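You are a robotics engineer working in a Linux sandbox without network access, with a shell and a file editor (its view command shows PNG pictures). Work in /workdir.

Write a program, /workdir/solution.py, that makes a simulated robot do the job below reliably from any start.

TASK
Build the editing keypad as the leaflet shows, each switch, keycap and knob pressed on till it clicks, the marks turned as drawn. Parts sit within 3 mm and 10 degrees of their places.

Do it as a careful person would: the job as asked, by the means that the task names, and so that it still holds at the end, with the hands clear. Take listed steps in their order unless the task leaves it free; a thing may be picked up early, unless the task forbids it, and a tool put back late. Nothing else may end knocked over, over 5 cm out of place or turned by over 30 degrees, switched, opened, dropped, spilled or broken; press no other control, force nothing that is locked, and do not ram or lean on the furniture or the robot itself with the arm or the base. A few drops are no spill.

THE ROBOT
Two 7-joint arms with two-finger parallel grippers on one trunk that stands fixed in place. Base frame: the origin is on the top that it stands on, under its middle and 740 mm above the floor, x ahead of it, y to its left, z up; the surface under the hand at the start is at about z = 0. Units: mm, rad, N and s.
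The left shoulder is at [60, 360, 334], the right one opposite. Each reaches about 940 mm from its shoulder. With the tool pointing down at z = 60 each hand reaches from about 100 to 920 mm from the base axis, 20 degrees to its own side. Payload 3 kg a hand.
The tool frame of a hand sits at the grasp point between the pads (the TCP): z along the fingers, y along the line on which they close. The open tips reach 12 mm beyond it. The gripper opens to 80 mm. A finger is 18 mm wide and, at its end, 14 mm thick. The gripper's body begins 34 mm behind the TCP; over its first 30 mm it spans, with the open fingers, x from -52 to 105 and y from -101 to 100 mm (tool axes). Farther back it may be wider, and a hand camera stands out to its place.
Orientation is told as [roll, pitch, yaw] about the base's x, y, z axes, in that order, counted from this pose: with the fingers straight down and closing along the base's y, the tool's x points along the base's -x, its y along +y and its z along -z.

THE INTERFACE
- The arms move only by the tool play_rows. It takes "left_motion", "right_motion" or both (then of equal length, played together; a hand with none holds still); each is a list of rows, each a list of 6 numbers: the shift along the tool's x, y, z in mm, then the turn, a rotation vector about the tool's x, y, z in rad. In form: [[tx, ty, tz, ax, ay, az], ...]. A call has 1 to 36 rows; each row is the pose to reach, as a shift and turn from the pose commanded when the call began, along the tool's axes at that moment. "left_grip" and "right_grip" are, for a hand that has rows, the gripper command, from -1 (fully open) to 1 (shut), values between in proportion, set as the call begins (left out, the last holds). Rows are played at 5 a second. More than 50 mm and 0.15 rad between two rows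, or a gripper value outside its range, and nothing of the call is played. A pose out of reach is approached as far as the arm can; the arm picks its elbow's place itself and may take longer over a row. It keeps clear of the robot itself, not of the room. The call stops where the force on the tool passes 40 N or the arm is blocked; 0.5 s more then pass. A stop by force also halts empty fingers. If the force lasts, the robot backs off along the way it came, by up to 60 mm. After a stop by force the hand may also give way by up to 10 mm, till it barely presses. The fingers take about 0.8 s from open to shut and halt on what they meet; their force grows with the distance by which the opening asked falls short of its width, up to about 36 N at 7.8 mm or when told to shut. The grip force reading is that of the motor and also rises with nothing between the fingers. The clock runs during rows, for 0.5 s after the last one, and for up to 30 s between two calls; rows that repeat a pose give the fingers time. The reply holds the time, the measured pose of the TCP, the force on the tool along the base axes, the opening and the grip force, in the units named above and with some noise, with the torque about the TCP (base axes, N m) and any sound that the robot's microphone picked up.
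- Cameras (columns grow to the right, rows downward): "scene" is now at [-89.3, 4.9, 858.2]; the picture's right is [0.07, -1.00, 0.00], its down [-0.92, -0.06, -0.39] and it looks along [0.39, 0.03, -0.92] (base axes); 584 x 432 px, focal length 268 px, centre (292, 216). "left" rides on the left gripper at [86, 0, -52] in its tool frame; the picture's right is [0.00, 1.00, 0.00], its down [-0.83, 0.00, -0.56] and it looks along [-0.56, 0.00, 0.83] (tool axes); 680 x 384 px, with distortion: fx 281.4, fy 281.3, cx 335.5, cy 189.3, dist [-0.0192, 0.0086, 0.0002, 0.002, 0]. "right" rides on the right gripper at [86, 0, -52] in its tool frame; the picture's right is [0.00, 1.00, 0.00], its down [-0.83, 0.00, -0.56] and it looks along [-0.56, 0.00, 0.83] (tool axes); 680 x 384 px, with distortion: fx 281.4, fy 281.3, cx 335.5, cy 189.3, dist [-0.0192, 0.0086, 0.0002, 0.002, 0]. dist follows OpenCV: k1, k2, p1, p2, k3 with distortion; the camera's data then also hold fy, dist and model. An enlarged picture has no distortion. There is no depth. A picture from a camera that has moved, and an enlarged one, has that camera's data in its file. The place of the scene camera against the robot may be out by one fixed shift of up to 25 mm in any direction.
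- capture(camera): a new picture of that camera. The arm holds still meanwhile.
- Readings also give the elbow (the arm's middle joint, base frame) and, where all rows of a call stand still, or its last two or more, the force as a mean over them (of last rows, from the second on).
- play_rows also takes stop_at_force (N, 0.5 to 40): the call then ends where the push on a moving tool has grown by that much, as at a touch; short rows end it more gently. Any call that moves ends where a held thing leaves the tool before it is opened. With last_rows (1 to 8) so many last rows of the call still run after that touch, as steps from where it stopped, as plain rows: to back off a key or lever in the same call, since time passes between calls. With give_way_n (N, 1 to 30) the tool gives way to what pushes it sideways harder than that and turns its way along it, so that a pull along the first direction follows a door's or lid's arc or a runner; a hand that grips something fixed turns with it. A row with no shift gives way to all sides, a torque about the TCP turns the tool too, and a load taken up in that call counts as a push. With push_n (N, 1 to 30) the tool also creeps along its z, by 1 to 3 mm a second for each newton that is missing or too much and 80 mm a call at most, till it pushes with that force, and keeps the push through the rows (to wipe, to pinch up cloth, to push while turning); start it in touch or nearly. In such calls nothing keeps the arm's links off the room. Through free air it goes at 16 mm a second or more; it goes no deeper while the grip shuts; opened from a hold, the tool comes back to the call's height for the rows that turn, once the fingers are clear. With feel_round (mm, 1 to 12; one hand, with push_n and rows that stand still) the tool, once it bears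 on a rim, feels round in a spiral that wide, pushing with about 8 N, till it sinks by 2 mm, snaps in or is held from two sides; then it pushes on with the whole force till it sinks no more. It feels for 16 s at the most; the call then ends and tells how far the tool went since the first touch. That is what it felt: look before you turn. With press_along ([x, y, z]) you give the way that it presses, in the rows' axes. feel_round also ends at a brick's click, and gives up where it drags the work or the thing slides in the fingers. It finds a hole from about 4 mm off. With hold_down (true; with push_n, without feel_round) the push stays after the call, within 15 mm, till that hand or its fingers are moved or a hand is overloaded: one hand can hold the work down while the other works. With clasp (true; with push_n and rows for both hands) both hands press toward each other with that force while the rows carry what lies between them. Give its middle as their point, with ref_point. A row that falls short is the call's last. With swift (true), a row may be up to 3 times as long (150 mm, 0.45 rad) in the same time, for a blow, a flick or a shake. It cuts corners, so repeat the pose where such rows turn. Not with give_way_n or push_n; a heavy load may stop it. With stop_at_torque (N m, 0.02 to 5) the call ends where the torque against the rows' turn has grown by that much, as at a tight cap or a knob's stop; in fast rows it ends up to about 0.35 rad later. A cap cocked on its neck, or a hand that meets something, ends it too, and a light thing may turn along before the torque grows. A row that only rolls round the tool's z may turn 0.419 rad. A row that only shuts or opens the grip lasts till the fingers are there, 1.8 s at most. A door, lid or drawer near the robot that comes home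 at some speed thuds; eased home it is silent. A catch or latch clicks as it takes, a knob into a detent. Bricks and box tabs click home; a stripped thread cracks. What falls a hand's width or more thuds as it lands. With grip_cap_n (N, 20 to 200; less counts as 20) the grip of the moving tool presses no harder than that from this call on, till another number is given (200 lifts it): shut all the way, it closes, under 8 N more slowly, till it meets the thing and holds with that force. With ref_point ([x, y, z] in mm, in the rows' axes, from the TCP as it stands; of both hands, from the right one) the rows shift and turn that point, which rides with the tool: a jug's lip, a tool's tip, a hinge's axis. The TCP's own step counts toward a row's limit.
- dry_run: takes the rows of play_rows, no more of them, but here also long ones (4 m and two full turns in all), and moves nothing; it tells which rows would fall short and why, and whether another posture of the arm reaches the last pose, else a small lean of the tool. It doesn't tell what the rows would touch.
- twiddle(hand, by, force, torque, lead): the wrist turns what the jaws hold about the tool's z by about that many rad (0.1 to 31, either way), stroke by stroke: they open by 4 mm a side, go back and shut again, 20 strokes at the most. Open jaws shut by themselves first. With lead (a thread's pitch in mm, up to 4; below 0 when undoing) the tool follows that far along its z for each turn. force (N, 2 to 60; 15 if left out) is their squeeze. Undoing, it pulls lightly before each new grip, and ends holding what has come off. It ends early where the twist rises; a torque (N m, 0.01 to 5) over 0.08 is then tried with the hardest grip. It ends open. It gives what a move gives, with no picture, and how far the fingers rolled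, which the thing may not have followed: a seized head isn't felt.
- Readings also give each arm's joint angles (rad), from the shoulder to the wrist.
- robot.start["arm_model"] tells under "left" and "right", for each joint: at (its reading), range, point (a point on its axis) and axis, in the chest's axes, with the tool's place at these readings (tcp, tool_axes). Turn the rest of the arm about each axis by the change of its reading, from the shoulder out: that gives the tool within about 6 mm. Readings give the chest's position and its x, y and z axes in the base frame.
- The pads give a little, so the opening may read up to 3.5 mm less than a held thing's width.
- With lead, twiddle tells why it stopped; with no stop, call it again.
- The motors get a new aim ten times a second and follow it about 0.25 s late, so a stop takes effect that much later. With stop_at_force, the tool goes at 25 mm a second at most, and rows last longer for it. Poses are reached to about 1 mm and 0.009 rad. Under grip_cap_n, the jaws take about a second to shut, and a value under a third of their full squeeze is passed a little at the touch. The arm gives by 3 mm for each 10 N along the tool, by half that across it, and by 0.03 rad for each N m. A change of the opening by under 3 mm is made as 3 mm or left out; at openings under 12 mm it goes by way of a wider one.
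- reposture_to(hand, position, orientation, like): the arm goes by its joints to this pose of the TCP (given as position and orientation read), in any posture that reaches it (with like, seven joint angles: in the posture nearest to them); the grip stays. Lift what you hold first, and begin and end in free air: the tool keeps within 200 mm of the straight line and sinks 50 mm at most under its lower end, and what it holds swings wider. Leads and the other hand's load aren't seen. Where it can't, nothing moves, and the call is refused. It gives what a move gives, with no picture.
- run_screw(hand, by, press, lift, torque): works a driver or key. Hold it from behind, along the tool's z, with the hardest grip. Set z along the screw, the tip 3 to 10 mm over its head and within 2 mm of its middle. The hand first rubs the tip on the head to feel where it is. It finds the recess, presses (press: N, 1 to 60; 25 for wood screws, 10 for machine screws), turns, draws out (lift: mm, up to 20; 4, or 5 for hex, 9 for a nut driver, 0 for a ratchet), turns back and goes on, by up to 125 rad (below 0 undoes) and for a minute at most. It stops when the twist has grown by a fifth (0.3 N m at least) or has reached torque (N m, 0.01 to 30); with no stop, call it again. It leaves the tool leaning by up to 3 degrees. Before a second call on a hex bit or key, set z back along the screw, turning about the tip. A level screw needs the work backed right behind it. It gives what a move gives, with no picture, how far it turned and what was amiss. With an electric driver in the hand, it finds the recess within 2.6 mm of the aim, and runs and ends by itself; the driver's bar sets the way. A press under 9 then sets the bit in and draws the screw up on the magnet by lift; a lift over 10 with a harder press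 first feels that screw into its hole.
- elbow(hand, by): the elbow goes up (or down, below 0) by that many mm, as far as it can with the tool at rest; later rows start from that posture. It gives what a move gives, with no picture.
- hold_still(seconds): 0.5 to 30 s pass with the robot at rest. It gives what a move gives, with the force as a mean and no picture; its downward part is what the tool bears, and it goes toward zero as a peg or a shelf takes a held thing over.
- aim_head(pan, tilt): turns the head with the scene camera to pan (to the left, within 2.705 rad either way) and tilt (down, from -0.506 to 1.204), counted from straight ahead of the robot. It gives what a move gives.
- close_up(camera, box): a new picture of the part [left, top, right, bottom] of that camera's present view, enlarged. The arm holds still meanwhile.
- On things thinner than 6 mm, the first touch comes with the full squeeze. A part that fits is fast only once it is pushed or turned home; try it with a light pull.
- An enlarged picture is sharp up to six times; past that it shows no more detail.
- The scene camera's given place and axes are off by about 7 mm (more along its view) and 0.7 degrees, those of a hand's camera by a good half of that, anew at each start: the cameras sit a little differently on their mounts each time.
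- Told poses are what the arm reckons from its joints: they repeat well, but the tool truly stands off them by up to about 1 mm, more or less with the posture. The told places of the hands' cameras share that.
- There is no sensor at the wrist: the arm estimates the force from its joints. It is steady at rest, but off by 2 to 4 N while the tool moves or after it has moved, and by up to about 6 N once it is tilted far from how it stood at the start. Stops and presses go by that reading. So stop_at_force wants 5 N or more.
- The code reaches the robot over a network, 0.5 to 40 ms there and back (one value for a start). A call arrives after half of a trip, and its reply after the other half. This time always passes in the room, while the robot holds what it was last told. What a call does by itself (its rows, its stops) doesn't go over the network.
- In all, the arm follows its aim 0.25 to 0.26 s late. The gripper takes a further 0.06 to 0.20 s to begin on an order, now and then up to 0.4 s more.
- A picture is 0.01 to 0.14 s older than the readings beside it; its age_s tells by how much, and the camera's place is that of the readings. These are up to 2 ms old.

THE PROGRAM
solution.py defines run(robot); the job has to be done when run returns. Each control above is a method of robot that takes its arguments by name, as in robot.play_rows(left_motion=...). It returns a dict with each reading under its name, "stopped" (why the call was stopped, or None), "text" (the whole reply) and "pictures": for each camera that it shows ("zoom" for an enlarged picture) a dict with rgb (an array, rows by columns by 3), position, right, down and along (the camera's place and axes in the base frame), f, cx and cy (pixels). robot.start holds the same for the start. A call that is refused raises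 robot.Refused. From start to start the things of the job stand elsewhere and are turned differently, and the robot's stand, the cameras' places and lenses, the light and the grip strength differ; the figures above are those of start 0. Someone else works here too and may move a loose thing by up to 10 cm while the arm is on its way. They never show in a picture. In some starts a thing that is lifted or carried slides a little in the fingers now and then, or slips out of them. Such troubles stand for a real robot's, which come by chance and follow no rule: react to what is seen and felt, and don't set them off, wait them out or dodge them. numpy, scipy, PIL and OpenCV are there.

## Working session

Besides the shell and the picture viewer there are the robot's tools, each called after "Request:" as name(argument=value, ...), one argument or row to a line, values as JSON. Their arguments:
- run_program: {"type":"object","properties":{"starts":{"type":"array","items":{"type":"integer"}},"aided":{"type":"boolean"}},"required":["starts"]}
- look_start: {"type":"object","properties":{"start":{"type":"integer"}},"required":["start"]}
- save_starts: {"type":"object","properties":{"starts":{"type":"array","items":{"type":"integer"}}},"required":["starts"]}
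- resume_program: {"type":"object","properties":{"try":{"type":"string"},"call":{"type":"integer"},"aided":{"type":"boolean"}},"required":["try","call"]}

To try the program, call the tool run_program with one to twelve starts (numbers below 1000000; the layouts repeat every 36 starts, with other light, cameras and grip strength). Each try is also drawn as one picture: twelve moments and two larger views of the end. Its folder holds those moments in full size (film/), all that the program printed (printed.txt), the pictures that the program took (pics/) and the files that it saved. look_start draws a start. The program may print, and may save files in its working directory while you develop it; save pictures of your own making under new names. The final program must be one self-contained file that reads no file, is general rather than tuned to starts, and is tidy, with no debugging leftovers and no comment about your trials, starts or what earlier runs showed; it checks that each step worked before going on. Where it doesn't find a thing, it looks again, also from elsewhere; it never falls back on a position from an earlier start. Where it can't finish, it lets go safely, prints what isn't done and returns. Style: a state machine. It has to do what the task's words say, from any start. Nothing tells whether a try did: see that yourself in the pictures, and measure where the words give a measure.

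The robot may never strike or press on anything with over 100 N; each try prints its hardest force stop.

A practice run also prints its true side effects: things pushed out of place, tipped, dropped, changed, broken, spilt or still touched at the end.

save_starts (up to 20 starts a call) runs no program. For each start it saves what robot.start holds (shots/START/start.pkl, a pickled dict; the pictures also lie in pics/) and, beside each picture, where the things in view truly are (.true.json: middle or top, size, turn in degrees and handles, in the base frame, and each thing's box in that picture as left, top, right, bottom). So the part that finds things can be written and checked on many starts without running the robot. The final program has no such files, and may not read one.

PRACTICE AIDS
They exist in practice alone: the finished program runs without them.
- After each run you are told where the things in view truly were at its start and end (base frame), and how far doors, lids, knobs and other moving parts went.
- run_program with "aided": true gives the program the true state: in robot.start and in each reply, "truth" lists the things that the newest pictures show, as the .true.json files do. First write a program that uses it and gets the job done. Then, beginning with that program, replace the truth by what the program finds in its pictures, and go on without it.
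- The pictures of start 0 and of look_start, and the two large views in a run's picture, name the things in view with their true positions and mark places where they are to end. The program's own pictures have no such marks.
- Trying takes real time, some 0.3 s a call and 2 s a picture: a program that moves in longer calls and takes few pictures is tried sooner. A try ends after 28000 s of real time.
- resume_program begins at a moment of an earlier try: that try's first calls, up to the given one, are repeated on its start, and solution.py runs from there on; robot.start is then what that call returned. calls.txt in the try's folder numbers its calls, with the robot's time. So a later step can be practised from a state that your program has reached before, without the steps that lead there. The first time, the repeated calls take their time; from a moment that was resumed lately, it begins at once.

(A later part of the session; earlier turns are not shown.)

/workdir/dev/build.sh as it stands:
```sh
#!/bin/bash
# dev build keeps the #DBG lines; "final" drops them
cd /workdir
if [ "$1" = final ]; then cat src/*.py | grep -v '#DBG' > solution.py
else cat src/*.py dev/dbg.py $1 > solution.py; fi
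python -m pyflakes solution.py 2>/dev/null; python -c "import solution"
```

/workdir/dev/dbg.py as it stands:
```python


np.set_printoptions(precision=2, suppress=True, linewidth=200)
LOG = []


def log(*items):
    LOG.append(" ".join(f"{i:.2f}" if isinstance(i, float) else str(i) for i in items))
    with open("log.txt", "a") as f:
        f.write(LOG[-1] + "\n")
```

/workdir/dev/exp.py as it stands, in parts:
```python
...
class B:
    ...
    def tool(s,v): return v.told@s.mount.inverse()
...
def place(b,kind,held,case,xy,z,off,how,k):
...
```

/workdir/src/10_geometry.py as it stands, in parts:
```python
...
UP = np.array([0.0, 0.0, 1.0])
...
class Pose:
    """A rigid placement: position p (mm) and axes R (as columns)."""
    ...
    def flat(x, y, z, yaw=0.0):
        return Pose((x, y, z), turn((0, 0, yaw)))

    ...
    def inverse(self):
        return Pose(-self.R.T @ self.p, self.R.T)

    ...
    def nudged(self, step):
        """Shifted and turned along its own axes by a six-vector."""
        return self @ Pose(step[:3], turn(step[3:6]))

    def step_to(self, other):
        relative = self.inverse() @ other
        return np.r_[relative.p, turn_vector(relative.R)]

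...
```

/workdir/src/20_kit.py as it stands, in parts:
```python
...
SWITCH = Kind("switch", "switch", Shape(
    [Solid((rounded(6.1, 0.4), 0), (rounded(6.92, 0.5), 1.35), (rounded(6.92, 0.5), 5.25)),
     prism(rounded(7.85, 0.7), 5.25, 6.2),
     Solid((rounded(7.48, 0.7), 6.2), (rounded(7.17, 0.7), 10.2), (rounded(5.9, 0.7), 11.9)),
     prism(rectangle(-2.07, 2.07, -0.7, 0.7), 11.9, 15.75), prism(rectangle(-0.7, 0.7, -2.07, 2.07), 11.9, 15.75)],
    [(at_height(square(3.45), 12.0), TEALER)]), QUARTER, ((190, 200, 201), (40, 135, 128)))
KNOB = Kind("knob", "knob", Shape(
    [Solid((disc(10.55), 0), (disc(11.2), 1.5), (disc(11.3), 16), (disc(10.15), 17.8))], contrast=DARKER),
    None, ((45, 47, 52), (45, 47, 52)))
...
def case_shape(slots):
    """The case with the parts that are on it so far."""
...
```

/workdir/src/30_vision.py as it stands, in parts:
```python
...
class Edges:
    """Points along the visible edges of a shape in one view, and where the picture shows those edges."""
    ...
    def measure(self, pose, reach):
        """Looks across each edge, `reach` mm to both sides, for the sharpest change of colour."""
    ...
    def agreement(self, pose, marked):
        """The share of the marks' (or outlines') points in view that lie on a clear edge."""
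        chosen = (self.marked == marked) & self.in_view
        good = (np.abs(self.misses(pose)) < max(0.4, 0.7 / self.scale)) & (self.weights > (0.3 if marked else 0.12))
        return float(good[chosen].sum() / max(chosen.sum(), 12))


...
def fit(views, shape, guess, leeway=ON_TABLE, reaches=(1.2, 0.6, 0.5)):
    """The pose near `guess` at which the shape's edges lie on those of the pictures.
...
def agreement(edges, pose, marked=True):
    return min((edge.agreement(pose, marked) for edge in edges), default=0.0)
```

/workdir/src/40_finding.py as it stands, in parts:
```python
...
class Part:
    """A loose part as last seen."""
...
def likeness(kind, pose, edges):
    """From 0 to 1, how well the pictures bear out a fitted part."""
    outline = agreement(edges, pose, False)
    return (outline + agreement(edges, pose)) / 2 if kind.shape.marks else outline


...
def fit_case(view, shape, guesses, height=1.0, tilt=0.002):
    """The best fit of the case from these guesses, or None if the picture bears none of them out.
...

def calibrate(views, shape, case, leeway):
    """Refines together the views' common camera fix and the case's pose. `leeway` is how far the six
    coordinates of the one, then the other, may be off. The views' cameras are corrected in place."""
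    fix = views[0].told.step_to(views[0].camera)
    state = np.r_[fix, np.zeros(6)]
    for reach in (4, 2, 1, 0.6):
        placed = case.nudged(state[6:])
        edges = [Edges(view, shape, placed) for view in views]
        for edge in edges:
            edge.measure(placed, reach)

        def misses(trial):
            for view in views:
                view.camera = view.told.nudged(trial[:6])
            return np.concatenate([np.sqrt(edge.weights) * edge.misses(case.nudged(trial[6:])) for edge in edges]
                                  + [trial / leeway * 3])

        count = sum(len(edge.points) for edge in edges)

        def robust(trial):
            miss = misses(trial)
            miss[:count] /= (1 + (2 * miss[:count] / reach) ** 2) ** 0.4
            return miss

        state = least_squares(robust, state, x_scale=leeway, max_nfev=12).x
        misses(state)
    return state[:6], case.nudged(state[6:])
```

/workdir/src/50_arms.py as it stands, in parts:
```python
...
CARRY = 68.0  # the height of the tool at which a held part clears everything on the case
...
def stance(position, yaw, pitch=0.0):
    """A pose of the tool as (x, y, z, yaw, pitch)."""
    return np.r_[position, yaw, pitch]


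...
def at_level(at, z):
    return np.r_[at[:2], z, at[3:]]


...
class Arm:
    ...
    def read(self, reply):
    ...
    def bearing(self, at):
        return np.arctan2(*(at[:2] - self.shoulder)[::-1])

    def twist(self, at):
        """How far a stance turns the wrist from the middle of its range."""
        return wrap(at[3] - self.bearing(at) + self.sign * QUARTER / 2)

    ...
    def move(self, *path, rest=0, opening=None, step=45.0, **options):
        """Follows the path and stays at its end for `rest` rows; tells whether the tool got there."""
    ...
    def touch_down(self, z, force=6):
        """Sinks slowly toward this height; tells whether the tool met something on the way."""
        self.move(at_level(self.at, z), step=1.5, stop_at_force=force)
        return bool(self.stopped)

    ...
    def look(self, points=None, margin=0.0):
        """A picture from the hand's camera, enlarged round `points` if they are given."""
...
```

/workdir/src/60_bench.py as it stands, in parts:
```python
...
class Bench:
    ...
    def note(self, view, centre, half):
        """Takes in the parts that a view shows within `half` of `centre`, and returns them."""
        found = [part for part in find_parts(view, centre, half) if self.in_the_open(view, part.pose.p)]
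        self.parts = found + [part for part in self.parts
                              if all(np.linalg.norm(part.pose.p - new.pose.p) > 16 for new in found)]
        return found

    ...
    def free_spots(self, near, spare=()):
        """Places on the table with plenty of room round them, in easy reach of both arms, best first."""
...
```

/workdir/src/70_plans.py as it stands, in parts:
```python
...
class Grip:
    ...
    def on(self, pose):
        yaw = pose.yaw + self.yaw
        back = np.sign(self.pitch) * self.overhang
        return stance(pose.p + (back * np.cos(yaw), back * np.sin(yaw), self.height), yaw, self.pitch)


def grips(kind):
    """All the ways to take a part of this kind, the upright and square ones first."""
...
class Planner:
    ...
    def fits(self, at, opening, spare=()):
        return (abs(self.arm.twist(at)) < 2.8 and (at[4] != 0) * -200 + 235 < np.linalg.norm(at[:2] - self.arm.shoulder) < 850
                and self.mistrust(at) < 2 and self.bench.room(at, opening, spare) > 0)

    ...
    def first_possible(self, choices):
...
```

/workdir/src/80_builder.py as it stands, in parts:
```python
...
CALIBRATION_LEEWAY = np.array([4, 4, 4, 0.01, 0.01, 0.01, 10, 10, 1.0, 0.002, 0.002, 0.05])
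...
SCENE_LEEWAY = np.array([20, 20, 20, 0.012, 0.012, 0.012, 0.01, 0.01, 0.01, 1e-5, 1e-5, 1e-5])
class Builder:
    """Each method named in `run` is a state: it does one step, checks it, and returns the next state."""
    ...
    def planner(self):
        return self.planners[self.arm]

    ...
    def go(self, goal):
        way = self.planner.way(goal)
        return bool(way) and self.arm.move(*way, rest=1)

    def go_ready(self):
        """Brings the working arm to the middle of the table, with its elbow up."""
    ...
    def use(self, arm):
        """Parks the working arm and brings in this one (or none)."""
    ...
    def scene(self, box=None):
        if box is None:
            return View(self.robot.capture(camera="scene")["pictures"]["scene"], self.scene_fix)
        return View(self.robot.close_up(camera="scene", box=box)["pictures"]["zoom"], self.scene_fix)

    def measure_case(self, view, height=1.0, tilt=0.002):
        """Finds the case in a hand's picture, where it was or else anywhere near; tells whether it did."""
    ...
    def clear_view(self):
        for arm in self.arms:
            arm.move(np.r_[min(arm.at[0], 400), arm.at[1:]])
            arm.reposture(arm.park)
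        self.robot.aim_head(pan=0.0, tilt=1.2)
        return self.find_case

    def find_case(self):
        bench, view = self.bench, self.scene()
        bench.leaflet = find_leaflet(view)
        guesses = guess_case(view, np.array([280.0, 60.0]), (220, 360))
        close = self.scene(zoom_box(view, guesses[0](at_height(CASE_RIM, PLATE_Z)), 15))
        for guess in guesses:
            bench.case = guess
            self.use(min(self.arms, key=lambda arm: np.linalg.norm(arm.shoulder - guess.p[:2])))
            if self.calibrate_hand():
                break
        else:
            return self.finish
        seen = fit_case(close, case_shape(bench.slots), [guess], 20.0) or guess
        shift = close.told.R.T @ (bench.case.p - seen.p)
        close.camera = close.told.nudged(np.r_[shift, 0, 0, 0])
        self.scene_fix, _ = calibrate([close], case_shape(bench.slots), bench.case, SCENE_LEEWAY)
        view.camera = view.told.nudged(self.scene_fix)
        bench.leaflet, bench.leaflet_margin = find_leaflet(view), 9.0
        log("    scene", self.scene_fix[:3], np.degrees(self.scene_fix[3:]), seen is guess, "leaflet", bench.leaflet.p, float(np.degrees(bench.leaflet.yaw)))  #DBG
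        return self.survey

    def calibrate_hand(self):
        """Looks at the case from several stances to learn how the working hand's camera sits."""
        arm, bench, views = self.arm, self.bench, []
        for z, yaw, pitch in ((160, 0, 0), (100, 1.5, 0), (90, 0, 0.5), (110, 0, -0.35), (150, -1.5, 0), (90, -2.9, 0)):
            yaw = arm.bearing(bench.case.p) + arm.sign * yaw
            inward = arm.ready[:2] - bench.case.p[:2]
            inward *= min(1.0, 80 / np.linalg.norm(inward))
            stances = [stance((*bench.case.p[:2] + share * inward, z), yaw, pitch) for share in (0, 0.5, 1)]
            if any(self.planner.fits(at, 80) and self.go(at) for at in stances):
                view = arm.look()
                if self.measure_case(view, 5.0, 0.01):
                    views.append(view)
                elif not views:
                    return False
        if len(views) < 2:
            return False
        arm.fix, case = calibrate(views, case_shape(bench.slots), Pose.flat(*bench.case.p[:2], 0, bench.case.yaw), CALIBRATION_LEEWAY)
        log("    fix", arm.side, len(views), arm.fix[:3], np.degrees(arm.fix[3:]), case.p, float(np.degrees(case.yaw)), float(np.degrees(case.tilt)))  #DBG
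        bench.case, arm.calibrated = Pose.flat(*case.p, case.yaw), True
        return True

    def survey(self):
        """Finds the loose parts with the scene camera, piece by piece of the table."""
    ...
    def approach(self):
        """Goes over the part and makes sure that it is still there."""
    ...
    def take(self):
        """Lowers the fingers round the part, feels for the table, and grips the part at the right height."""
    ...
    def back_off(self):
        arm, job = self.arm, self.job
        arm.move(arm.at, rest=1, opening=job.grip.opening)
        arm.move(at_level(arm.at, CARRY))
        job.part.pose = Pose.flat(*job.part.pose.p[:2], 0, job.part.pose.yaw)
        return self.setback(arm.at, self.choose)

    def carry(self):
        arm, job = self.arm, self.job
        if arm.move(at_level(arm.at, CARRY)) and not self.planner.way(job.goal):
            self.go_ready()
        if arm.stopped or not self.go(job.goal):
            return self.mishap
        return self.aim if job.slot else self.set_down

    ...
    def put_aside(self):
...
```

View /workdir/runs/019_start7/film.png

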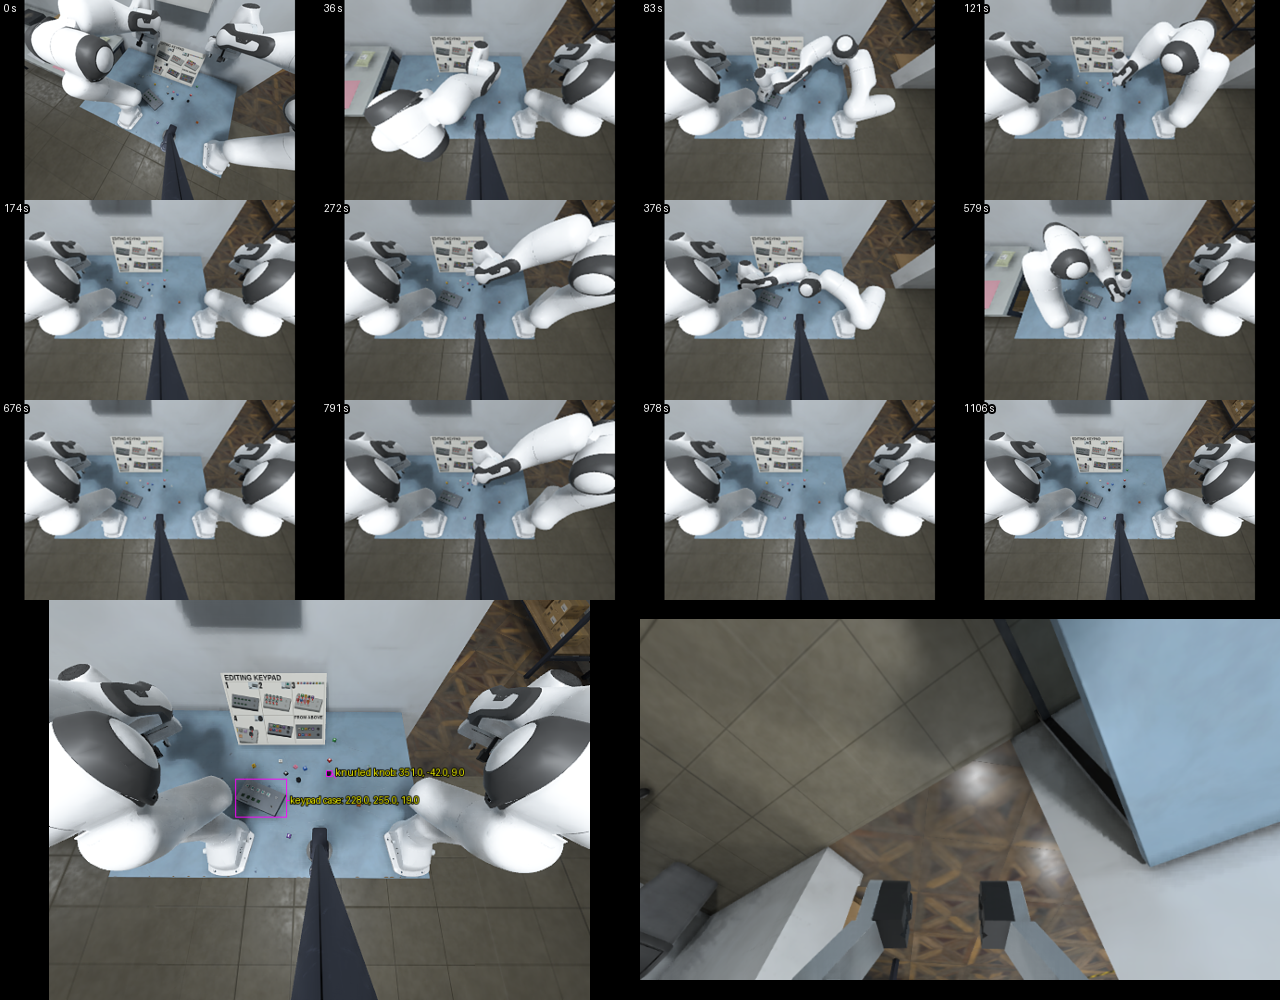

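```bash
cd /workdir && cat dev/ed.py && python - <<'E'
import re
p='src/40_finding.py'; s=open(p).read()
i=s.index('def calibrate(')
s=s[:i]+'''def calibrate(sightings, shape, case, leeway):
    """Refines together a camera's fix and the case's pose, from (view, pose at which it shows the case) pairs.
    `leeway` is how far the six coordinates of the one, then the other, may be off. Returns both, or None if
    the views don't come to agree. Their cameras are corrected in place."""
    views, poses = zip(*sightings)
    state = np.zeros(12)
    for reach, tolerance in ((0.6, 30), (1.5, 0.7), (0.6, 0.3)):
        edges = [Edges(view, shape, pose) for view, pose in zip(views, poses)]
        for edge, pose in zip(edges, poses):
            edge.measure(pose, reach)

        def misses(trial):
            for view in views:
                view.camera = view.told.nudged(trial[:6])
            miss = np.concatenate([np.sqrt(edge.weights) * edge.misses(case.nudged(trial[6:])) for edge in edges])
            return np.r_[miss / (1 + (miss / tolerance) ** 2) ** 0.4, 3 * trial / leeway]

        state = least_squares(misses, state, x_scale=leeway, max_nfev=15).x
        misses(state)
        poses = [case.nudged(state[6:])] * len(views)
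    agreed = np.median([edge.agreement(poses[0], True) for edge in edges])
    log("    agreed", [round(edge.agreement(poses[0], True), 2) for edge in edges])  #DBG
    return (state[:6], poses[0]) if agreed > 0.5 else None
'''
open(p,'w').write(s)
p='src/80_builder.py'; s=open(p).read()
s=s.replace('''        seen = fit_case(close, case_shape(bench.slots), [guess], 20.0) or guess
        shift = close.told.R.T @ (bench.case.p - seen.p)
        close.camera = close.told.nudged(np.r_[shift, 0, 0, 0])
        self.scene_fix, _ = calibrate([close], case_shape(bench.slots), bench.case, SCENE_LEEWAY)
''','''        seen = fit_case(close, case_shape(bench.slots), [guess], 20.0) or guess
        fixed = calibrate([(close, seen)], case_shape(bench.slots), bench.case, SCENE_LEEWAY)
        self.scene_fix = fixed[0] if fixed else np.r_[close.told.R.T @ (bench.case.p - seen.p), 0, 0, 0]
''')
s=s.replace('''                if self.measure_case(view, 5.0, 0.01):
                    views.append(view)
''','''                seen = self.measure_case(view, 5.0, 0.01)
                if seen:
                    views.append((view, seen))
''')
s=s.replace('''        if len(views) < 2:
            return False
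        arm.fix, case = calibrate(views, case_shape(bench.slots), Pose.flat(*bench.case.p[:2], 0, bench.case.yaw), CALIBRATION_LEEWAY)
''','''        level = Pose.flat(*bench.case.p[:2], 0, bench.case.yaw)
        fixed = len(views) > 1 and calibrate(views, case_shape(bench.slots), level, CALIBRATION_LEEWAY)
        if not fixed:
            return False
        arm.fix, case = fixed
''')
open(p,'w').write(s)
E
cat > dev/x_grip.py <<'E'

import pickle, copy
class Tap:
    """remembers the newest truth"""
    def __init__(s, robot): s._r = robot; s.truth = []; s.last = None
    def __getattr__(s, name):
        f = getattr(s._r, name)
        if name in ("capture", "close_up"):
            def g(**k):
                o = f(**k); s.truth = o.get("truth", []); s.last = list(o["pictures"].values())[0]; return o
            return g
        return f
SAMPLES = []
def sample(b, kind, where):
    """pictures of a fallen part"""
    arm = b.arm; arm.move(at_level(arm.at, 130), rest=1, opening=80)
    v = arm.look(); shots = [(b.robot.last, v.tool.p, v.tool.R)]
    name = "knob" if kind is KNOB else kind.name
    known = [p.pose.p for p in b.bench.parts] + [(b.bench.case @ s.home).p for s in b.bench.slots if s.filled and s.kind is kind]
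    T = [t for t in b.robot.truth if name in t["name"] and all(np.linalg.norm(np.array(t["centre"][:2]) - k[:2]) > 5 for k in known)]
    if not T: log("    NOT IN VIEW"); return None
    t = min(T, key=lambda t: np.linalg.norm(np.array(t["centre"][:2]) - where[:2])); c = np.array(t["centre"])
    log("    FELL", kind.name, c - where, c, t["tilt"], t["yaw"])
    for yaw in (0, -1.5, 1.3, -2.9):
        at = stance((*c[:2], 95), arm.bearing(c) + arm.sign * yaw)
        if len(shots) < 4 and b.planner.fits(at, 80) and b.go(at):
            v = arm.look([c], 30); shots.append((b.robot.last, v.tool.p, v.tool.R))
    SAMPLES.append(dict(kind=kind.name, truth=t, all=b.robot.truth, shots=shots, fix=arm.fix, where=where, case=(b.bench.case.p, b.bench.case.yaw),
                        filled=[s.filled for s in b.bench.slots], parts=[(p.kind.name, p.pose.p, p.pose.R) for p in b.bench.parts]))
    pickle.dump(SAMPLES, open("fallen.pkl", "wb"))
    if t["tilt"] < 3 and c[2] < 12: b.bench.note(v, c, (25, 25))
    else: b.bench.parts.append(Part(JUNK, Pose.flat(*c[:2], max(0, c[2] - 9)), 1))
    return t
JUNK = copy.copy(KNOB); JUNK.name = "junk"
def run(robot):
    b = Builder(Tap(robot)); rng = np.random.default_rng(1)
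    b.clear_view(); b.find_case(); b.survey()
    b.use(b.arms[0] if b.bench.case.p[1] < 0 else b.arms[1])
    arm = b.arm
    if not arm.calibrated: b.calibrate_hand()
    stats = {}
    for n in range(400):
        if arm.time > 800: break
        group, tips = [("switch", 7.3), ("switch", 3.5), ("keycap", 1.0)][n % 3]
        SWITCH.tips = tips
        if max(abs(arm.joints[2]), abs(arm.joints[4])) > 0.6: b.go_ready()
        choices = []
        for part in b.bench.parts:
            if part.kind.group == group:
                for grip in grips(part.kind)[:4]:
                    at = grip.on(part.pose)
                    if abs(arm.twist(at)) < 1.6 and b.planner.fits(at, grip.opening, [part]):
                        for spot in b.bench.free_spots(np.array([300, 200 * rng.choice([-1, 1])]), []):
                            goal = stance((*spot, grip.height), at[3] + rng.uniform(-.8, .8))
                            if np.linalg.norm(spot - at[:2]) > 70 and b.planner.fits(goal, grip.opening + 4): choices.append((part, grip, goal, None))
        b.job = job = b.planner.first_possible(choices[i] for i in rng.permutation(len(choices))[:6])
        if not job: continue
        if b.approach() != b.take: continue
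        if b.take() != b.carry: b.back_off(); continue
        key = f"{group}{tips}"; st = stats.setdefault(key, [0, 0, []]); st[0] += 1
        w0 = arm.width
        if b.carry() == b.mishap:
            log("  RES", key, "drop", arm.time, arm.width)
            if arm.width < 5:
                st[1] += 1; sample(b, job.part.kind, arm.pose.p); continue
            b.put_aside()
        kind = job.part.kind
        view = arm.look([arm.pose(job.held.p) + 6 * UP], 15)
        guess = view.tool @ Pose(job.held.p * (1, 0, 1), job.held.R)
        pose, edges = fit([view], kind.shape, guess, np.array([2, 2, 2, 0.05, 0.05, 0.05]), (2.5, 1.2, 0.6, 0.5))
        d = (view.tool.inverse() @ pose).p - job.held.p; w1 = arm.width
        arm.move(at_level(arm.at, job.goal[2] + 9), step=15); arm.touch_down(job.goal[2] - 8)
        z = (arm.pose @ job.held).p; st[2].append(z[2])
        log("  RES", key, "ok", arm.time, w0, w1, d, np.degrees(guess.step_to(pose)[3:]), likeness(kind, pose, edges), "touch", z[2])
        arm.move(arm.at, rest=2, opening=job.grip.opening + 3); arm.move(at_level(arm.at, CARRY), rest=1)
        b.bench.note(arm.look([z], 32), z, (40, 40))
    print({k: (v[0], v[1], round(float(np.median(v[2])), 1)) for k, v in stats.items()})
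E
sed -i 's/print("MISHAP".*#DBG/pass  #DBG/' src/80_builder.py; dev/build.sh dev/x_grip.py
```

```text
def sub(f,a,b,n=1):
    f=[g for g in __import__('glob').glob('/workdir/src/*.py') if f in g][0]
    s=open(f).read(); assert s.count(a)>=1,(f,a)
    assert n==0 or s.count(a)==1,(f,a,s.count(a))
    open(f,'w').write(s.replace(a,b))
```

Request:
run_program(
  starts=[3,4,6,8,9,10,11,14,15,16],
  aided=true,
)

```text
start 3: the program ran to its end; ended at 813 s after 864 calls; force stops 2, the hardest at 40 N; side effects: none; picture: runs/020_start3/film.png
truly, at the start (base frame, mm): keypad case middle [292.0, 54.0, 19.0], turned 170.0 degrees; white keycap middle [295.0, -69.0, 5.0], turned 60.0 degrees; green keycap middle [163.0, 186.0, 5.0], turned 143.0 degrees; yellow keycap middle [136.0, -15.0, 5.0], turned -27.0 degrees; black keycap middle [218.0, -160.0, 5.0], turned 53.0 degrees; purple keycap middle [487.0, -157.0, 5.0], turned -159.0 degrees; red keycap middle [278.0, -188.0, 5.0], turned -120.0 degrees; blue keycap middle [276.0, 220.0, 5.0], turned -88.0 degrees; key switch middle [482.0, 411.0, 8.0], turned 59.0 degrees; orange keycap middle [270.0, -134.0, 5.0], turned 8.0 degrees; knurled knob middle [363.0, 307.0, 9.0], turned -112.0 degrees; knurled knob middle [358.0, -129.0, 9.0], turned 57.0 degrees; leaflet middle [583.0, 157.0, 133.0], turned -87.0 degrees
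truly, at the end (base frame, mm): keypad case middle [292.0, 54.0, 19.0], turned 170.0 degrees; key switch middle [349.0, -181.0, 8.0], turned 14.0 degrees; white keycap middle [311.0, -90.0, 5.0], turned 67.0 degrees; key switch middle [332.0, 526.0, 8.0], turned -81.0 degrees; green keycap middle [361.0, 170.0, 5.0], turned 176.0 degrees; key switch middle [370.0, 230.0, 8.0], turned -14.0 degrees; yellow keycap middle [136.0, -15.0, 5.0], turned -27.0 degrees; key switch middle [261.0, -70.0, 8.0], turned -17.0 degrees; black keycap middle [219.0, -51.0, 5.0], turned 42.0 degrees; key switch middle [339.0, 261.0, 8.0], turned -140.0 degrees; key switch middle [412.0, -160.0, 8.0], turned 75.0 degrees; blue keycap middle [380.0, -80.0, 5.0], turned -82.0 degrees; key switch middle [51.0, 133.0, 8.0], turned 46.0 degrees; pink keycap middle [310.0, -162.0, 5.0], turned 115.0 degrees; key switch middle [482.0, 411.0, 8.0], turned 59.0 degrees; orange keycap middle [270.0, -134.0, 5.0], turned 8.0 degrees
{'switch7.3': (12, 0, 0.2), 'switch3.5': (12, 0, 0.1), 'keycap1.0': (12, 0, 0.0)}

start 4: the program ran to its end; ended at 808 s after 883 calls; force stops 0; side effects: none; picture: runs/020_start4/film.png
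truly, at the start (base frame, mm): keypad case middle [299.0, 189.0, 19.0], turned -93.0 degrees; white keycap middle [156.0, -20.0, 5.0], turned 121.0 degrees; green keycap middle [421.0, -28.0, 5.0], turned 33.0 degrees; yellow keycap middle [442.0, 288.0, 5.0], turned 3.0 degrees; black keycap middle [371.0, -105.0, 5.0], turned 136.0 degrees; purple keycap middle [267.0, 42.0, 5.0], turned -53.0 degrees; red keycap middle [323.0, 45.0, 5.0], turned -54.0 degrees; key switch middle [427.0, 128.0, 8.0], turned 46.0 degrees; blue keycap middle [456.0, 60.0, 5.0], turned 14.0 degrees; pink keycap middle [426.0, 185.0, 5.0], turned 169.0 degrees; orange keycap middle [368.0, -28.0, 5.0], turned -8.0 degrees; knurled knob middle [502.0, -61.0, 9.0], turned 119.0 degrees; leaflet middle [591.0, 232.0, 133.0], turned -88.0 degrees
truly, at the end (base frame, mm): keypad case middle [299.0, 189.0, 19.0], turned -93.0 degrees; key switch middle [231.0, 1.0, 8.0], turned 143.0 degrees; white keycap middle [310.0, -120.0, 5.0], turned 106.0 degrees; key switch middle [301.0, -77.0, 8.0], turned 137.0 degrees; green keycap middle [379.0, 19.0, 5.0], turned 78.0 degrees; yellow keycap middle [442.0, 288.0, 5.0], turned 3.0 degrees; key switch middle [357.0, 425.0, 8.0], turned -89.0 degrees; black keycap middle [400.0, -241.0, 5.0], turned -169.0 degrees; key switch middle [327.0, 65.0, 7.0], turned 21.0 degrees; purple keycap middle [267.0, 42.0, 5.0], turned -53.0 degrees; key switch middle [257.0, 476.0, 8.0], turned 13.0 degrees; red keycap middle [323.0, 45.0, 5.0], turned -54.0 degrees; key switch middle [370.0, -41.0, 8.0], turned 112.0 degrees; blue keycap middle [361.0, -100.0, 5.0], turned 53.0 degrees; key switch middle [401.0, -182.0, 8.0], turned 78.0 degrees; pink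 keycap middle [426.0, 185.0, 5.0], turned 169.0 degrees
{'switch7.3': (12, 2, 0.1), 'switch3.5': (12, 2, -0.1), 'keycap1.0': (12, 1, -0.2)}

start 6: the program ran to its end; ended at 805 s after 861 calls; force stops 1, the hardest at 40 N; side effects: none; picture: runs/020_start6/film.png
truly, at the start (base frame, mm): keypad case middle [280.0, 190.0, 19.0], turned -90.0 degrees; green keycap middle [167.0, -24.0, 5.0], turned 167.0 degrees; key switch middle [423.0, 188.0, 8.0], turned -87.0 degrees; blue keycap middle [445.0, 276.0, 5.0], turned 73.0 degrees; knurled knob middle [174.0, 118.0, 9.0], turned 129.0 degrees; leaflet middle [594.0, 165.0, 133.0], turned -88.0 degrees
truly, at the end (base frame, mm): keypad case middle [280.0, 190.0, 19.0], turned -90.0 degrees; key switch middle [408.0, -200.0, 8.0], turned -62.0 degrees; white keycap middle [399.0, -259.0, 5.0], turned 149.0 degrees; key switch middle [313.0, -134.0, 8.0], turned -79.0 degrees; key switch middle [360.0, -169.0, 8.0], turned 112.0 degrees; yellow keycap middle [300.0, -29.0, 5.0], turned -98.0 degrees; key switch middle [390.0, 200.0, 8.0], turned -113.0 degrees; black keycap middle [395.0, 132.0, 5.0], turned -75.0 degrees; key switch middle [244.0, 399.0, 8.0], turned -175.0 degrees; key switch middle [420.0, -140.0, 8.0], turned -179.0 degrees; blue keycap middle [445.0, 276.0, 5.0], turned 73.0 degrees; key switch middle [201.0, 494.0, 8.0], turned -139.0 degrees; pink keycap middle [289.0, 30.0, 5.0], turned 148.0 degrees; key switch middle [140.0, 259.0, 8.0], turned -105.0 degrees; knurled knob middle [174.0, 118.0, 9.0], turned 129.0 degrees; leaflet middle [594.0, 165.0, 133.0], turned -88.0 degrees
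{'switch7.3': (13, 1, 0.2), 'switch3.5': (12, 0, -0.1), 'keycap1.0': (11, 0, -0.1)}

start 8: the program ran to its end; ended at 810 s after 850 calls; force stops 3, the hardest at 40 N; side effects: none; picture: runs/020_start8/film.png
truly, at the start (base frame, mm): keypad case middle [187.0, -74.0, 19.0], turned -23.0 degrees; key switch middle [415.0, 290.0, 8.0], turned 4.0 degrees; key switch middle [448.0, 197.0, 8.0], turned -68.0 degrees; orange keycap middle [470.0, -5.0, 5.0], turned 172.0 degrees; knurled knob middle [318.0, 102.0, 9.0], turned 60.0 degrees; knurled knob middle [59.0, -219.0, 9.0], turned -28.0 degrees; leaflet middle [599.0, 61.0, 133.0], turned -92.0 degrees
truly, at the end (base frame, mm): keypad case middle [187.0, -74.0, 19.0], turned -23.0 degrees; white keycap middle [402.0, -239.0, 5.0], turned 71.0 degrees; key switch middle [349.0, -94.0, 8.0], turned -12.0 degrees; green keycap middle [356.0, -36.0, 5.0], turned -171.0 degrees; purple keycap middle [351.0, -201.0, 5.0], turned 54.0 degrees; red keycap middle [378.0, -87.0, 5.0], turned 12.0 degrees; blue keycap middle [342.0, -130.0, 5.0], turned 5.0 degrees; pink keycap middle [196.0, -218.0, 5.0], turned -33.0 degrees; key switch middle [370.0, -105.0, 7.0], turned 66.0 degrees; knurled knob middle [59.0, -219.0, 9.0], turned -28.0 degrees; leaflet middle [599.0, 61.0, 133.0], turned -92.0 degrees
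{'switch7.3': (11, 2, 0.0), 'switch3.5': (12, 1, 0.0), 'keycap1.0': (11, 1, 0.0)}

start 9: the program ran to its end; ended at 812 s after 875 calls; force stops 4, the hardest at 40 N; side effects: none; picture: runs/020_start9/film.png
truly, at the start (base frame, mm): keypad case middle [291.0, 54.0, 19.0], turned -96.0 degrees; white keycap middle [250.0, -207.0, 5.0], turned 109.0 degrees; green keycap middle [461.0, 59.0, 5.0], turned 10.0 degrees; key switch middle [494.0, 282.0, 8.0], turned -1.0 degrees; key switch middle [408.0, 134.0, 8.0], turned -154.0 degrees; pink keycap middle [503.0, -205.0, 5.0], turned -116.0 degrees; knurled knob middle [242.0, 341.0, 9.0], turned -49.0 degrees; knurled knob middle [425.0, 179.0, 9.0], turned 120.0 degrees; leaflet middle [608.0, 36.0, 133.0], turned -90.0 degrees
truly, at the end (base frame, mm): keypad case middle [291.0, 54.0, 19.0], turned -96.0 degrees; key switch middle [229.0, 290.0, 8.0], turned 156.0 degrees; white keycap middle [410.0, 269.0, 5.0], turned 82.0 degrees; key switch middle [160.0, 296.0, 8.0], turned -26.0 degrees; key switch middle [407.0, -128.0, 8.0], turned -5.0 degrees; yellow keycap middle [340.0, 209.0, 5.0], turned -43.0 degrees; key switch middle [494.0, 282.0, 8.0], turned -1.0 degrees; purple keycap middle [400.0, -181.0, 5.0], turned -125.0 degrees; key switch middle [411.0, 100.0, 8.0], turned -79.0 degrees; red keycap middle [106.0, 89.0, 5.0], turned -21.0 degrees; key switch middle [322.0, -162.0, 8.0], turned 100.0 degrees; key switch middle [334.0, -82.0, 7.0], turned -112.0 degrees; key switch middle [275.0, 84.0, 32.0], turned -168.0 degrees; orange keycap middle [391.0, 229.0, 5.0], turned 140.0 degrees; knurled knob middle [242.0, 341.0, 9.0], turned -49.0 degrees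; knurled knob middle [425.0, 179.0, 9.0], turned 120.0 degrees
{'switch7.3': (12, 4, 0.1), 'switch3.5': (12, 1, -0.1), 'keycap1.0': (12, 0, -0.0)}

start 10: the program ran to its end; ended at 806 s after 857 calls; force stops 6, the hardest at 40 N; side effects: none; picture: runs/020_start10/film.png
truly, at the start (base frame, mm): keypad case middle [280.0, 90.0, 19.0], turned -90.0 degrees; key switch middle [422.0, 279.0, 8.0], turned 74.0 degrees; key switch middle [428.0, 40.0, 8.0], turned 36.0 degrees; key switch middle [370.0, 421.0, 8.0], turned 98.0 degrees; black keycap middle [387.0, 3.0, 5.0], turned 171.0 degrees; key switch middle [418.0, 180.0, 8.0], turned -135.0 degrees; blue keycap middle [394.0, -59.0, 5.0], turned 20.0 degrees; key switch middle [479.0, 271.0, 8.0], turned -101.0 degrees; pink keycap middle [412.0, 141.0, 5.0], turned -28.0 degrees; orange keycap middle [372.0, 89.0, 5.0], turned 95.0 degrees; knurled knob middle [250.0, -79.0, 9.0], turned -174.0 degrees; knurled knob middle [455.0, -128.0, 9.0], turned -19.0 degrees; leaflet middle [590.0, 1.0, 133.0], turned -91.0 degrees
truly, at the end (base frame, mm): keypad case middle [280.0, 90.0, 19.0], turned -90.0 degrees; key switch middle [391.0, -10.0, 8.0], turned 85.0 degrees; white keycap middle [199.0, 75.0, 5.0], turned 167.0 degrees; green keycap middle [290.0, -150.0, 5.0], turned 109.0 degrees; yellow keycap middle [329.0, 250.0, 5.0], turned 122.0 degrees; key switch middle [175.0, 359.0, 8.0], turned -106.0 degrees; key switch middle [380.0, 261.0, 8.0], turned 98.0 degrees; purple keycap middle [318.0, -221.0, 5.0], turned -90.0 degrees; key switch middle [312.0, -81.0, 8.0], turned -121.0 degrees; red keycap middle [202.0, -79.0, 5.0], turned 77.0 degrees;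 key switch middle [345.0, 322.0, 8.0], turned -23.0 degrees; blue keycap middle [394.0, -59.0, 5.0], turned 20.0 degrees; pink keycap middle [341.0, -142.0, 5.0], turned -66.0 degrees; key switch middle [351.0, -190.0, 8.0], turned -158.0 degrees; orange keycap middle [372.0, 89.0, 5.0], turned 95.0 degrees; knurled knob middle [250.0, -79.0, 9.0], turned -174.0 degrees
{'switch7.3': (12, 1, 0.1), 'switch3.5': (12, 1, -0.1), 'keycap1.0': (11, 0, -0.2)}

start 11: the program ran to its end; ended at 813 s after 866 calls; force stops 3, the hardest at 40 N; side effects: none; picture: runs/020_start11/film.png
truly, at the start (base frame, mm): keypad case middle [188.0, -76.0, 19.0], turned 88.0 degrees; white keycap middle [450.0, -158.0, 5.0], turned -7.0 degrees; green keycap middle [268.0, 86.0, 5.0], turned 46.0 degrees; yellow keycap middle [427.0, 22.0, 5.0], turned -109.0 degrees; key switch middle [110.0, 213.0, 8.0], turned 9.0 degrees; black keycap middle [397.0, -220.0, 5.0], turned 111.0 degrees; key switch middle [281.0, -35.0, 8.0], turned 8.0 degrees; purple keycap middle [363.0, -117.0, 5.0], turned 170.0 degrees; key switch middle [433.0, 134.0, 8.0], turned -15.0 degrees; red keycap middle [506.0, -221.0, 5.0], turned 162.0 degrees; blue keycap middle [416.0, -259.0, 5.0], turned -108.0 degrees; pink keycap middle [463.0, -93.0, 5.0], turned -20.0 degrees; key switch middle [307.0, -190.0, 8.0], turned -22.0 degrees; orange keycap middle [73.0, -183.0, 5.0], turned -59.0 degrees; knurled knob middle [382.0, -12.0, 9.0], turned -120.0 degrees; knurled knob middle [240.0, -260.0, 9.0], turned -4.0 degrees
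truly, at the end (base frame, mm): keypad case middle [188.0, -76.0, 19.0], turned 88.0 degrees; white keycap middle [391.0, -70.0, 5.0], turned -1.0 degrees; green keycap middle [351.0, 162.0, 5.0], turned 70.0 degrees; key switch middle [399.0, -149.0, 8.0], turned 153.0 degrees; yellow keycap middle [312.0, -139.0, 5.0], turned -96.0 degrees; key switch middle [110.0, 213.0, 8.0], turned 9.0 degrees; black keycap middle [327.0, 102.0, 5.0], turned 64.0 degrees; key switch middle [379.0, 212.0, 8.0], turned 106.0 degrees; purple keycap middle [380.0, -208.0, 5.0], turned -166.0 degrees; key switch middle [401.0, 40.0, 8.0], turned 48.0 degrees; red keycap middle [506.0, -221.0, 5.0], turned 162.0 degrees; key switch middle [150.0, 266.0, 8.0], turned 24.0 degrees; blue keycap middle [401.0, 161.0, 5.0], turned -119.0 degrees; pink keycap middle [402.0, -257.0, 5.0], turned -20.0 degrees; orange keycap middle [73.0, -183.0, 5.0], turned -59.0 degrees; knurled knob middle [382.0, -12.0, 9.0], turned -120.0 degrees
{'switch7.3': (12, 4, -0.4), 'switch3.5': (12, 0, -0.3), 'keycap1.0': (11, 0, -0.2)}

start 14: the program ran to its end; ended at 803 s after 856 calls; force stops 4, the hardest at 40 N; side effects: none; picture: runs/020_start14/film.png
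truly, at the start (base frame, mm): keypad case middle [340.0, 118.0, 19.0], turned -168.0 degrees; green keycap middle [426.0, -115.0, 5.0], turned -132.0 degrees; black keycap middle [414.0, -34.0, 5.0], turned 71.0 degrees; pink keycap middle [267.0, -79.0, 5.0], turned -14.0 degrees; knurled knob middle [249.0, 246.0, 9.0], turned -17.0 degrees; knurled knob middle [366.0, -100.0, 9.0], turned -134.0 degrees; leaflet middle [576.0, 84.0, 133.0], turned -92.0 degrees
truly, at the end (base frame, mm): keypad case middle [340.0, 118.0, 19.0], turned -168.0 degrees; key switch middle [246.0, -261.0, 8.0], turned -62.0 degrees; key switch middle [359.0, 2.0, 8.0], turned -160.0 degrees; yellow keycap middle [261.0, -168.0, 5.0], turned -157.0 degrees; key switch middle [300.0, -20.0, 8.0], turned 116.0 degrees; key switch middle [380.0, 198.0, 8.0], turned 34.0 degrees; purple keycap middle [222.0, -91.0, 5.0], turned 151.0 degrees; key switch middle [422.0, -248.0, 8.0], turned -133.0 degrees; red keycap middle [252.0, -222.0, 5.0], turned 169.0 degrees; key switch middle [320.0, -80.0, 8.0], turned 133.0 degrees; blue keycap middle [290.0, -131.0, 5.0], turned 105.0 degrees; key switch middle [88.0, 236.0, 8.0], turned -139.0 degrees; pink keycap middle [267.0, -79.0, 5.0], turned -14.0 degrees; key switch middle [380.0, -211.0, 8.0], turned -178.0 degrees; knurled knob middle [249.0, 246.0, 9.0], turned -17.0 degrees; leaflet middle [576.0, 84.0, 133.0], turned -92.0 degrees
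{'switch7.3': (11, 2, -0.0), 'switch3.5': (12, 1, -0.1), 'keycap1.0': (12, 2, -0.1)}

start 15: the program ran to its end; ended at 808 s after 832 calls; force stops 2, the hardest at 40 N; side effects: none; picture: runs/020_start15/film.png
truly, at the start (base frame, mm): keypad case middle [302.0, 64.0, 19.0], turned -105.0 degrees; white keycap middle [396.0, -256.0, 5.0], turned 31.0 degrees; red keycap middle [417.0, -150.0, 5.0], turned 160.0 degrees; orange keycap middle [305.0, -231.0, 5.0], turned -117.0 degrees; knurled knob middle [441.0, 280.0, 9.0], turned -120.0 degrees; knurled knob middle [252.0, -80.0, 9.0], turned -136.0 degrees; leaflet middle [547.0, 36.0, 133.0], turned -88.0 degrees
truly, at the end (base frame, mm): keypad case middle [302.0, 64.0, 19.0], turned -105.0 degrees; key switch middle [162.0, 307.0, 8.0], turned 24.0 degrees; white keycap middle [269.0, -128.0, 5.0], turned 32.0 degrees; key switch middle [337.0, -260.0, 8.0], turned -137.0 degrees; green keycap middle [109.0, -50.0, 5.0], turned -80.0 degrees; key switch middle [80.0, 224.0, 8.0], turned 11.0 degrees; black keycap middle [342.0, 271.0, 5.0], turned -169.0 degrees; key switch middle [361.0, -120.0, 8.0], turned -108.0 degrees; key switch middle [340.0, -160.0, 8.0], turned -66.0 degrees; red keycap middle [417.0, -150.0, 5.0], turned 160.0 degrees; key switch middle [187.0, 381.0, 8.0], turned 132.0 degrees; blue keycap middle [339.0, 220.0, 5.0], turned 75.0 degrees; key switch middle [318.0, -110.0, 8.0], turned 62.0 degrees; key switch middle [351.0, -211.0, 8.0], turned -1.0 degrees; knurled knob middle [441.0, 280.0, 9.0], turned -120.0 degrees; knurled knob middle [252.0, -80.0, 9.0], turned -136.0 degrees
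{'switch3.5': (12, 0, 0.0), 'keycap1.0': (11, 0, 0.1), 'switch7.3': (11, 0, 0.3)}

start 16: the program ran to its end; ended at 803 s after 881 calls; force stops 3, the hardest at 40 N; side effects: none; picture: runs/020_start16/film.png
truly, at the start (base frame, mm): keypad case middle [239.0, 6.0, 19.0], turned 6.0 degrees; white keycap middle [398.0, 37.0, 5.0], turned -35.0 degrees; green keycap middle [185.0, -179.0, 5.0], turned -136.0 degrees; key switch middle [80.0, 165.0, 8.0], turned -154.0 degrees; yellow keycap middle [323.0, -134.0, 5.0], turned -49.0 degrees; black keycap middle [177.0, 158.0, 5.0], turned -105.0 degrees; key switch middle [302.0, 454.0, 8.0], turned 17.0 degrees; purple keycap middle [406.0, -18.0, 5.0], turned -121.0 degrees; key switch middle [416.0, 248.0, 8.0], turned 153.0 degrees; red keycap middle [345.0, -174.0, 5.0], turned -71.0 degrees; blue keycap middle [267.0, -168.0, 5.0], turned 60.0 degrees; key switch middle [77.0, 248.0, 8.0], turned -122.0 degrees; pink keycap middle [415.0, -113.0, 5.0], turned -101.0 degrees; orange keycap middle [352.0, 95.0, 5.0], turned 9.0 degrees; knurled knob middle [366.0, 343.0, 9.0], turned 108.0 degrees; knurled knob middle [235.0, -99.0, 9.0], turned 131.0 degrees
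truly, at the end (base frame, mm): keypad case middle [239.0, 6.0, 19.0], turned 6.0 degrees; white keycap middle [360.0, -259.0, 5.0], turned 80.0 degrees; key switch middle [371.0, 180.0, 8.0], turned -107.0 degrees; green keycap middle [185.0, -179.0, 5.0], turned -136.0 degrees; key switch middle [321.0, 192.0, 8.0], turned 151.0 degrees; yellow keycap middle [323.0, -134.0, 5.0], turned -49.0 degrees; key switch middle [280.0, 131.0, 8.0], turned 79.0 degrees; black keycap middle [177.0, 158.0, 5.0], turned -105.0 degrees; key switch middle [302.0, 454.0, 8.0], turned 17.0 degrees; purple keycap middle [330.0, 139.0, 5.0], turned -118.0 degrees; key switch middle [416.0, 248.0, 8.0], turned 153.0 degrees; blue keycap middle [360.0, 240.0, 5.0], turned 59.0 degrees; key switch middle [77.0, 248.0, 8.0], turned -122.0 degrees; pink keycap middle [389.0, -151.0, 5.0], turned -122.0 degrees; orange keycap middle [381.0, 290.0, 5.0], turned 10.0 degrees; knurled knob middle [366.0, 343.0, 9.0], turned 108.0 degrees
{'switch7.3': (13, 0, 0.0), 'switch3.5': (13, 0, 0.1), 'keycap1.0': (12, 0, -0.1)}
```

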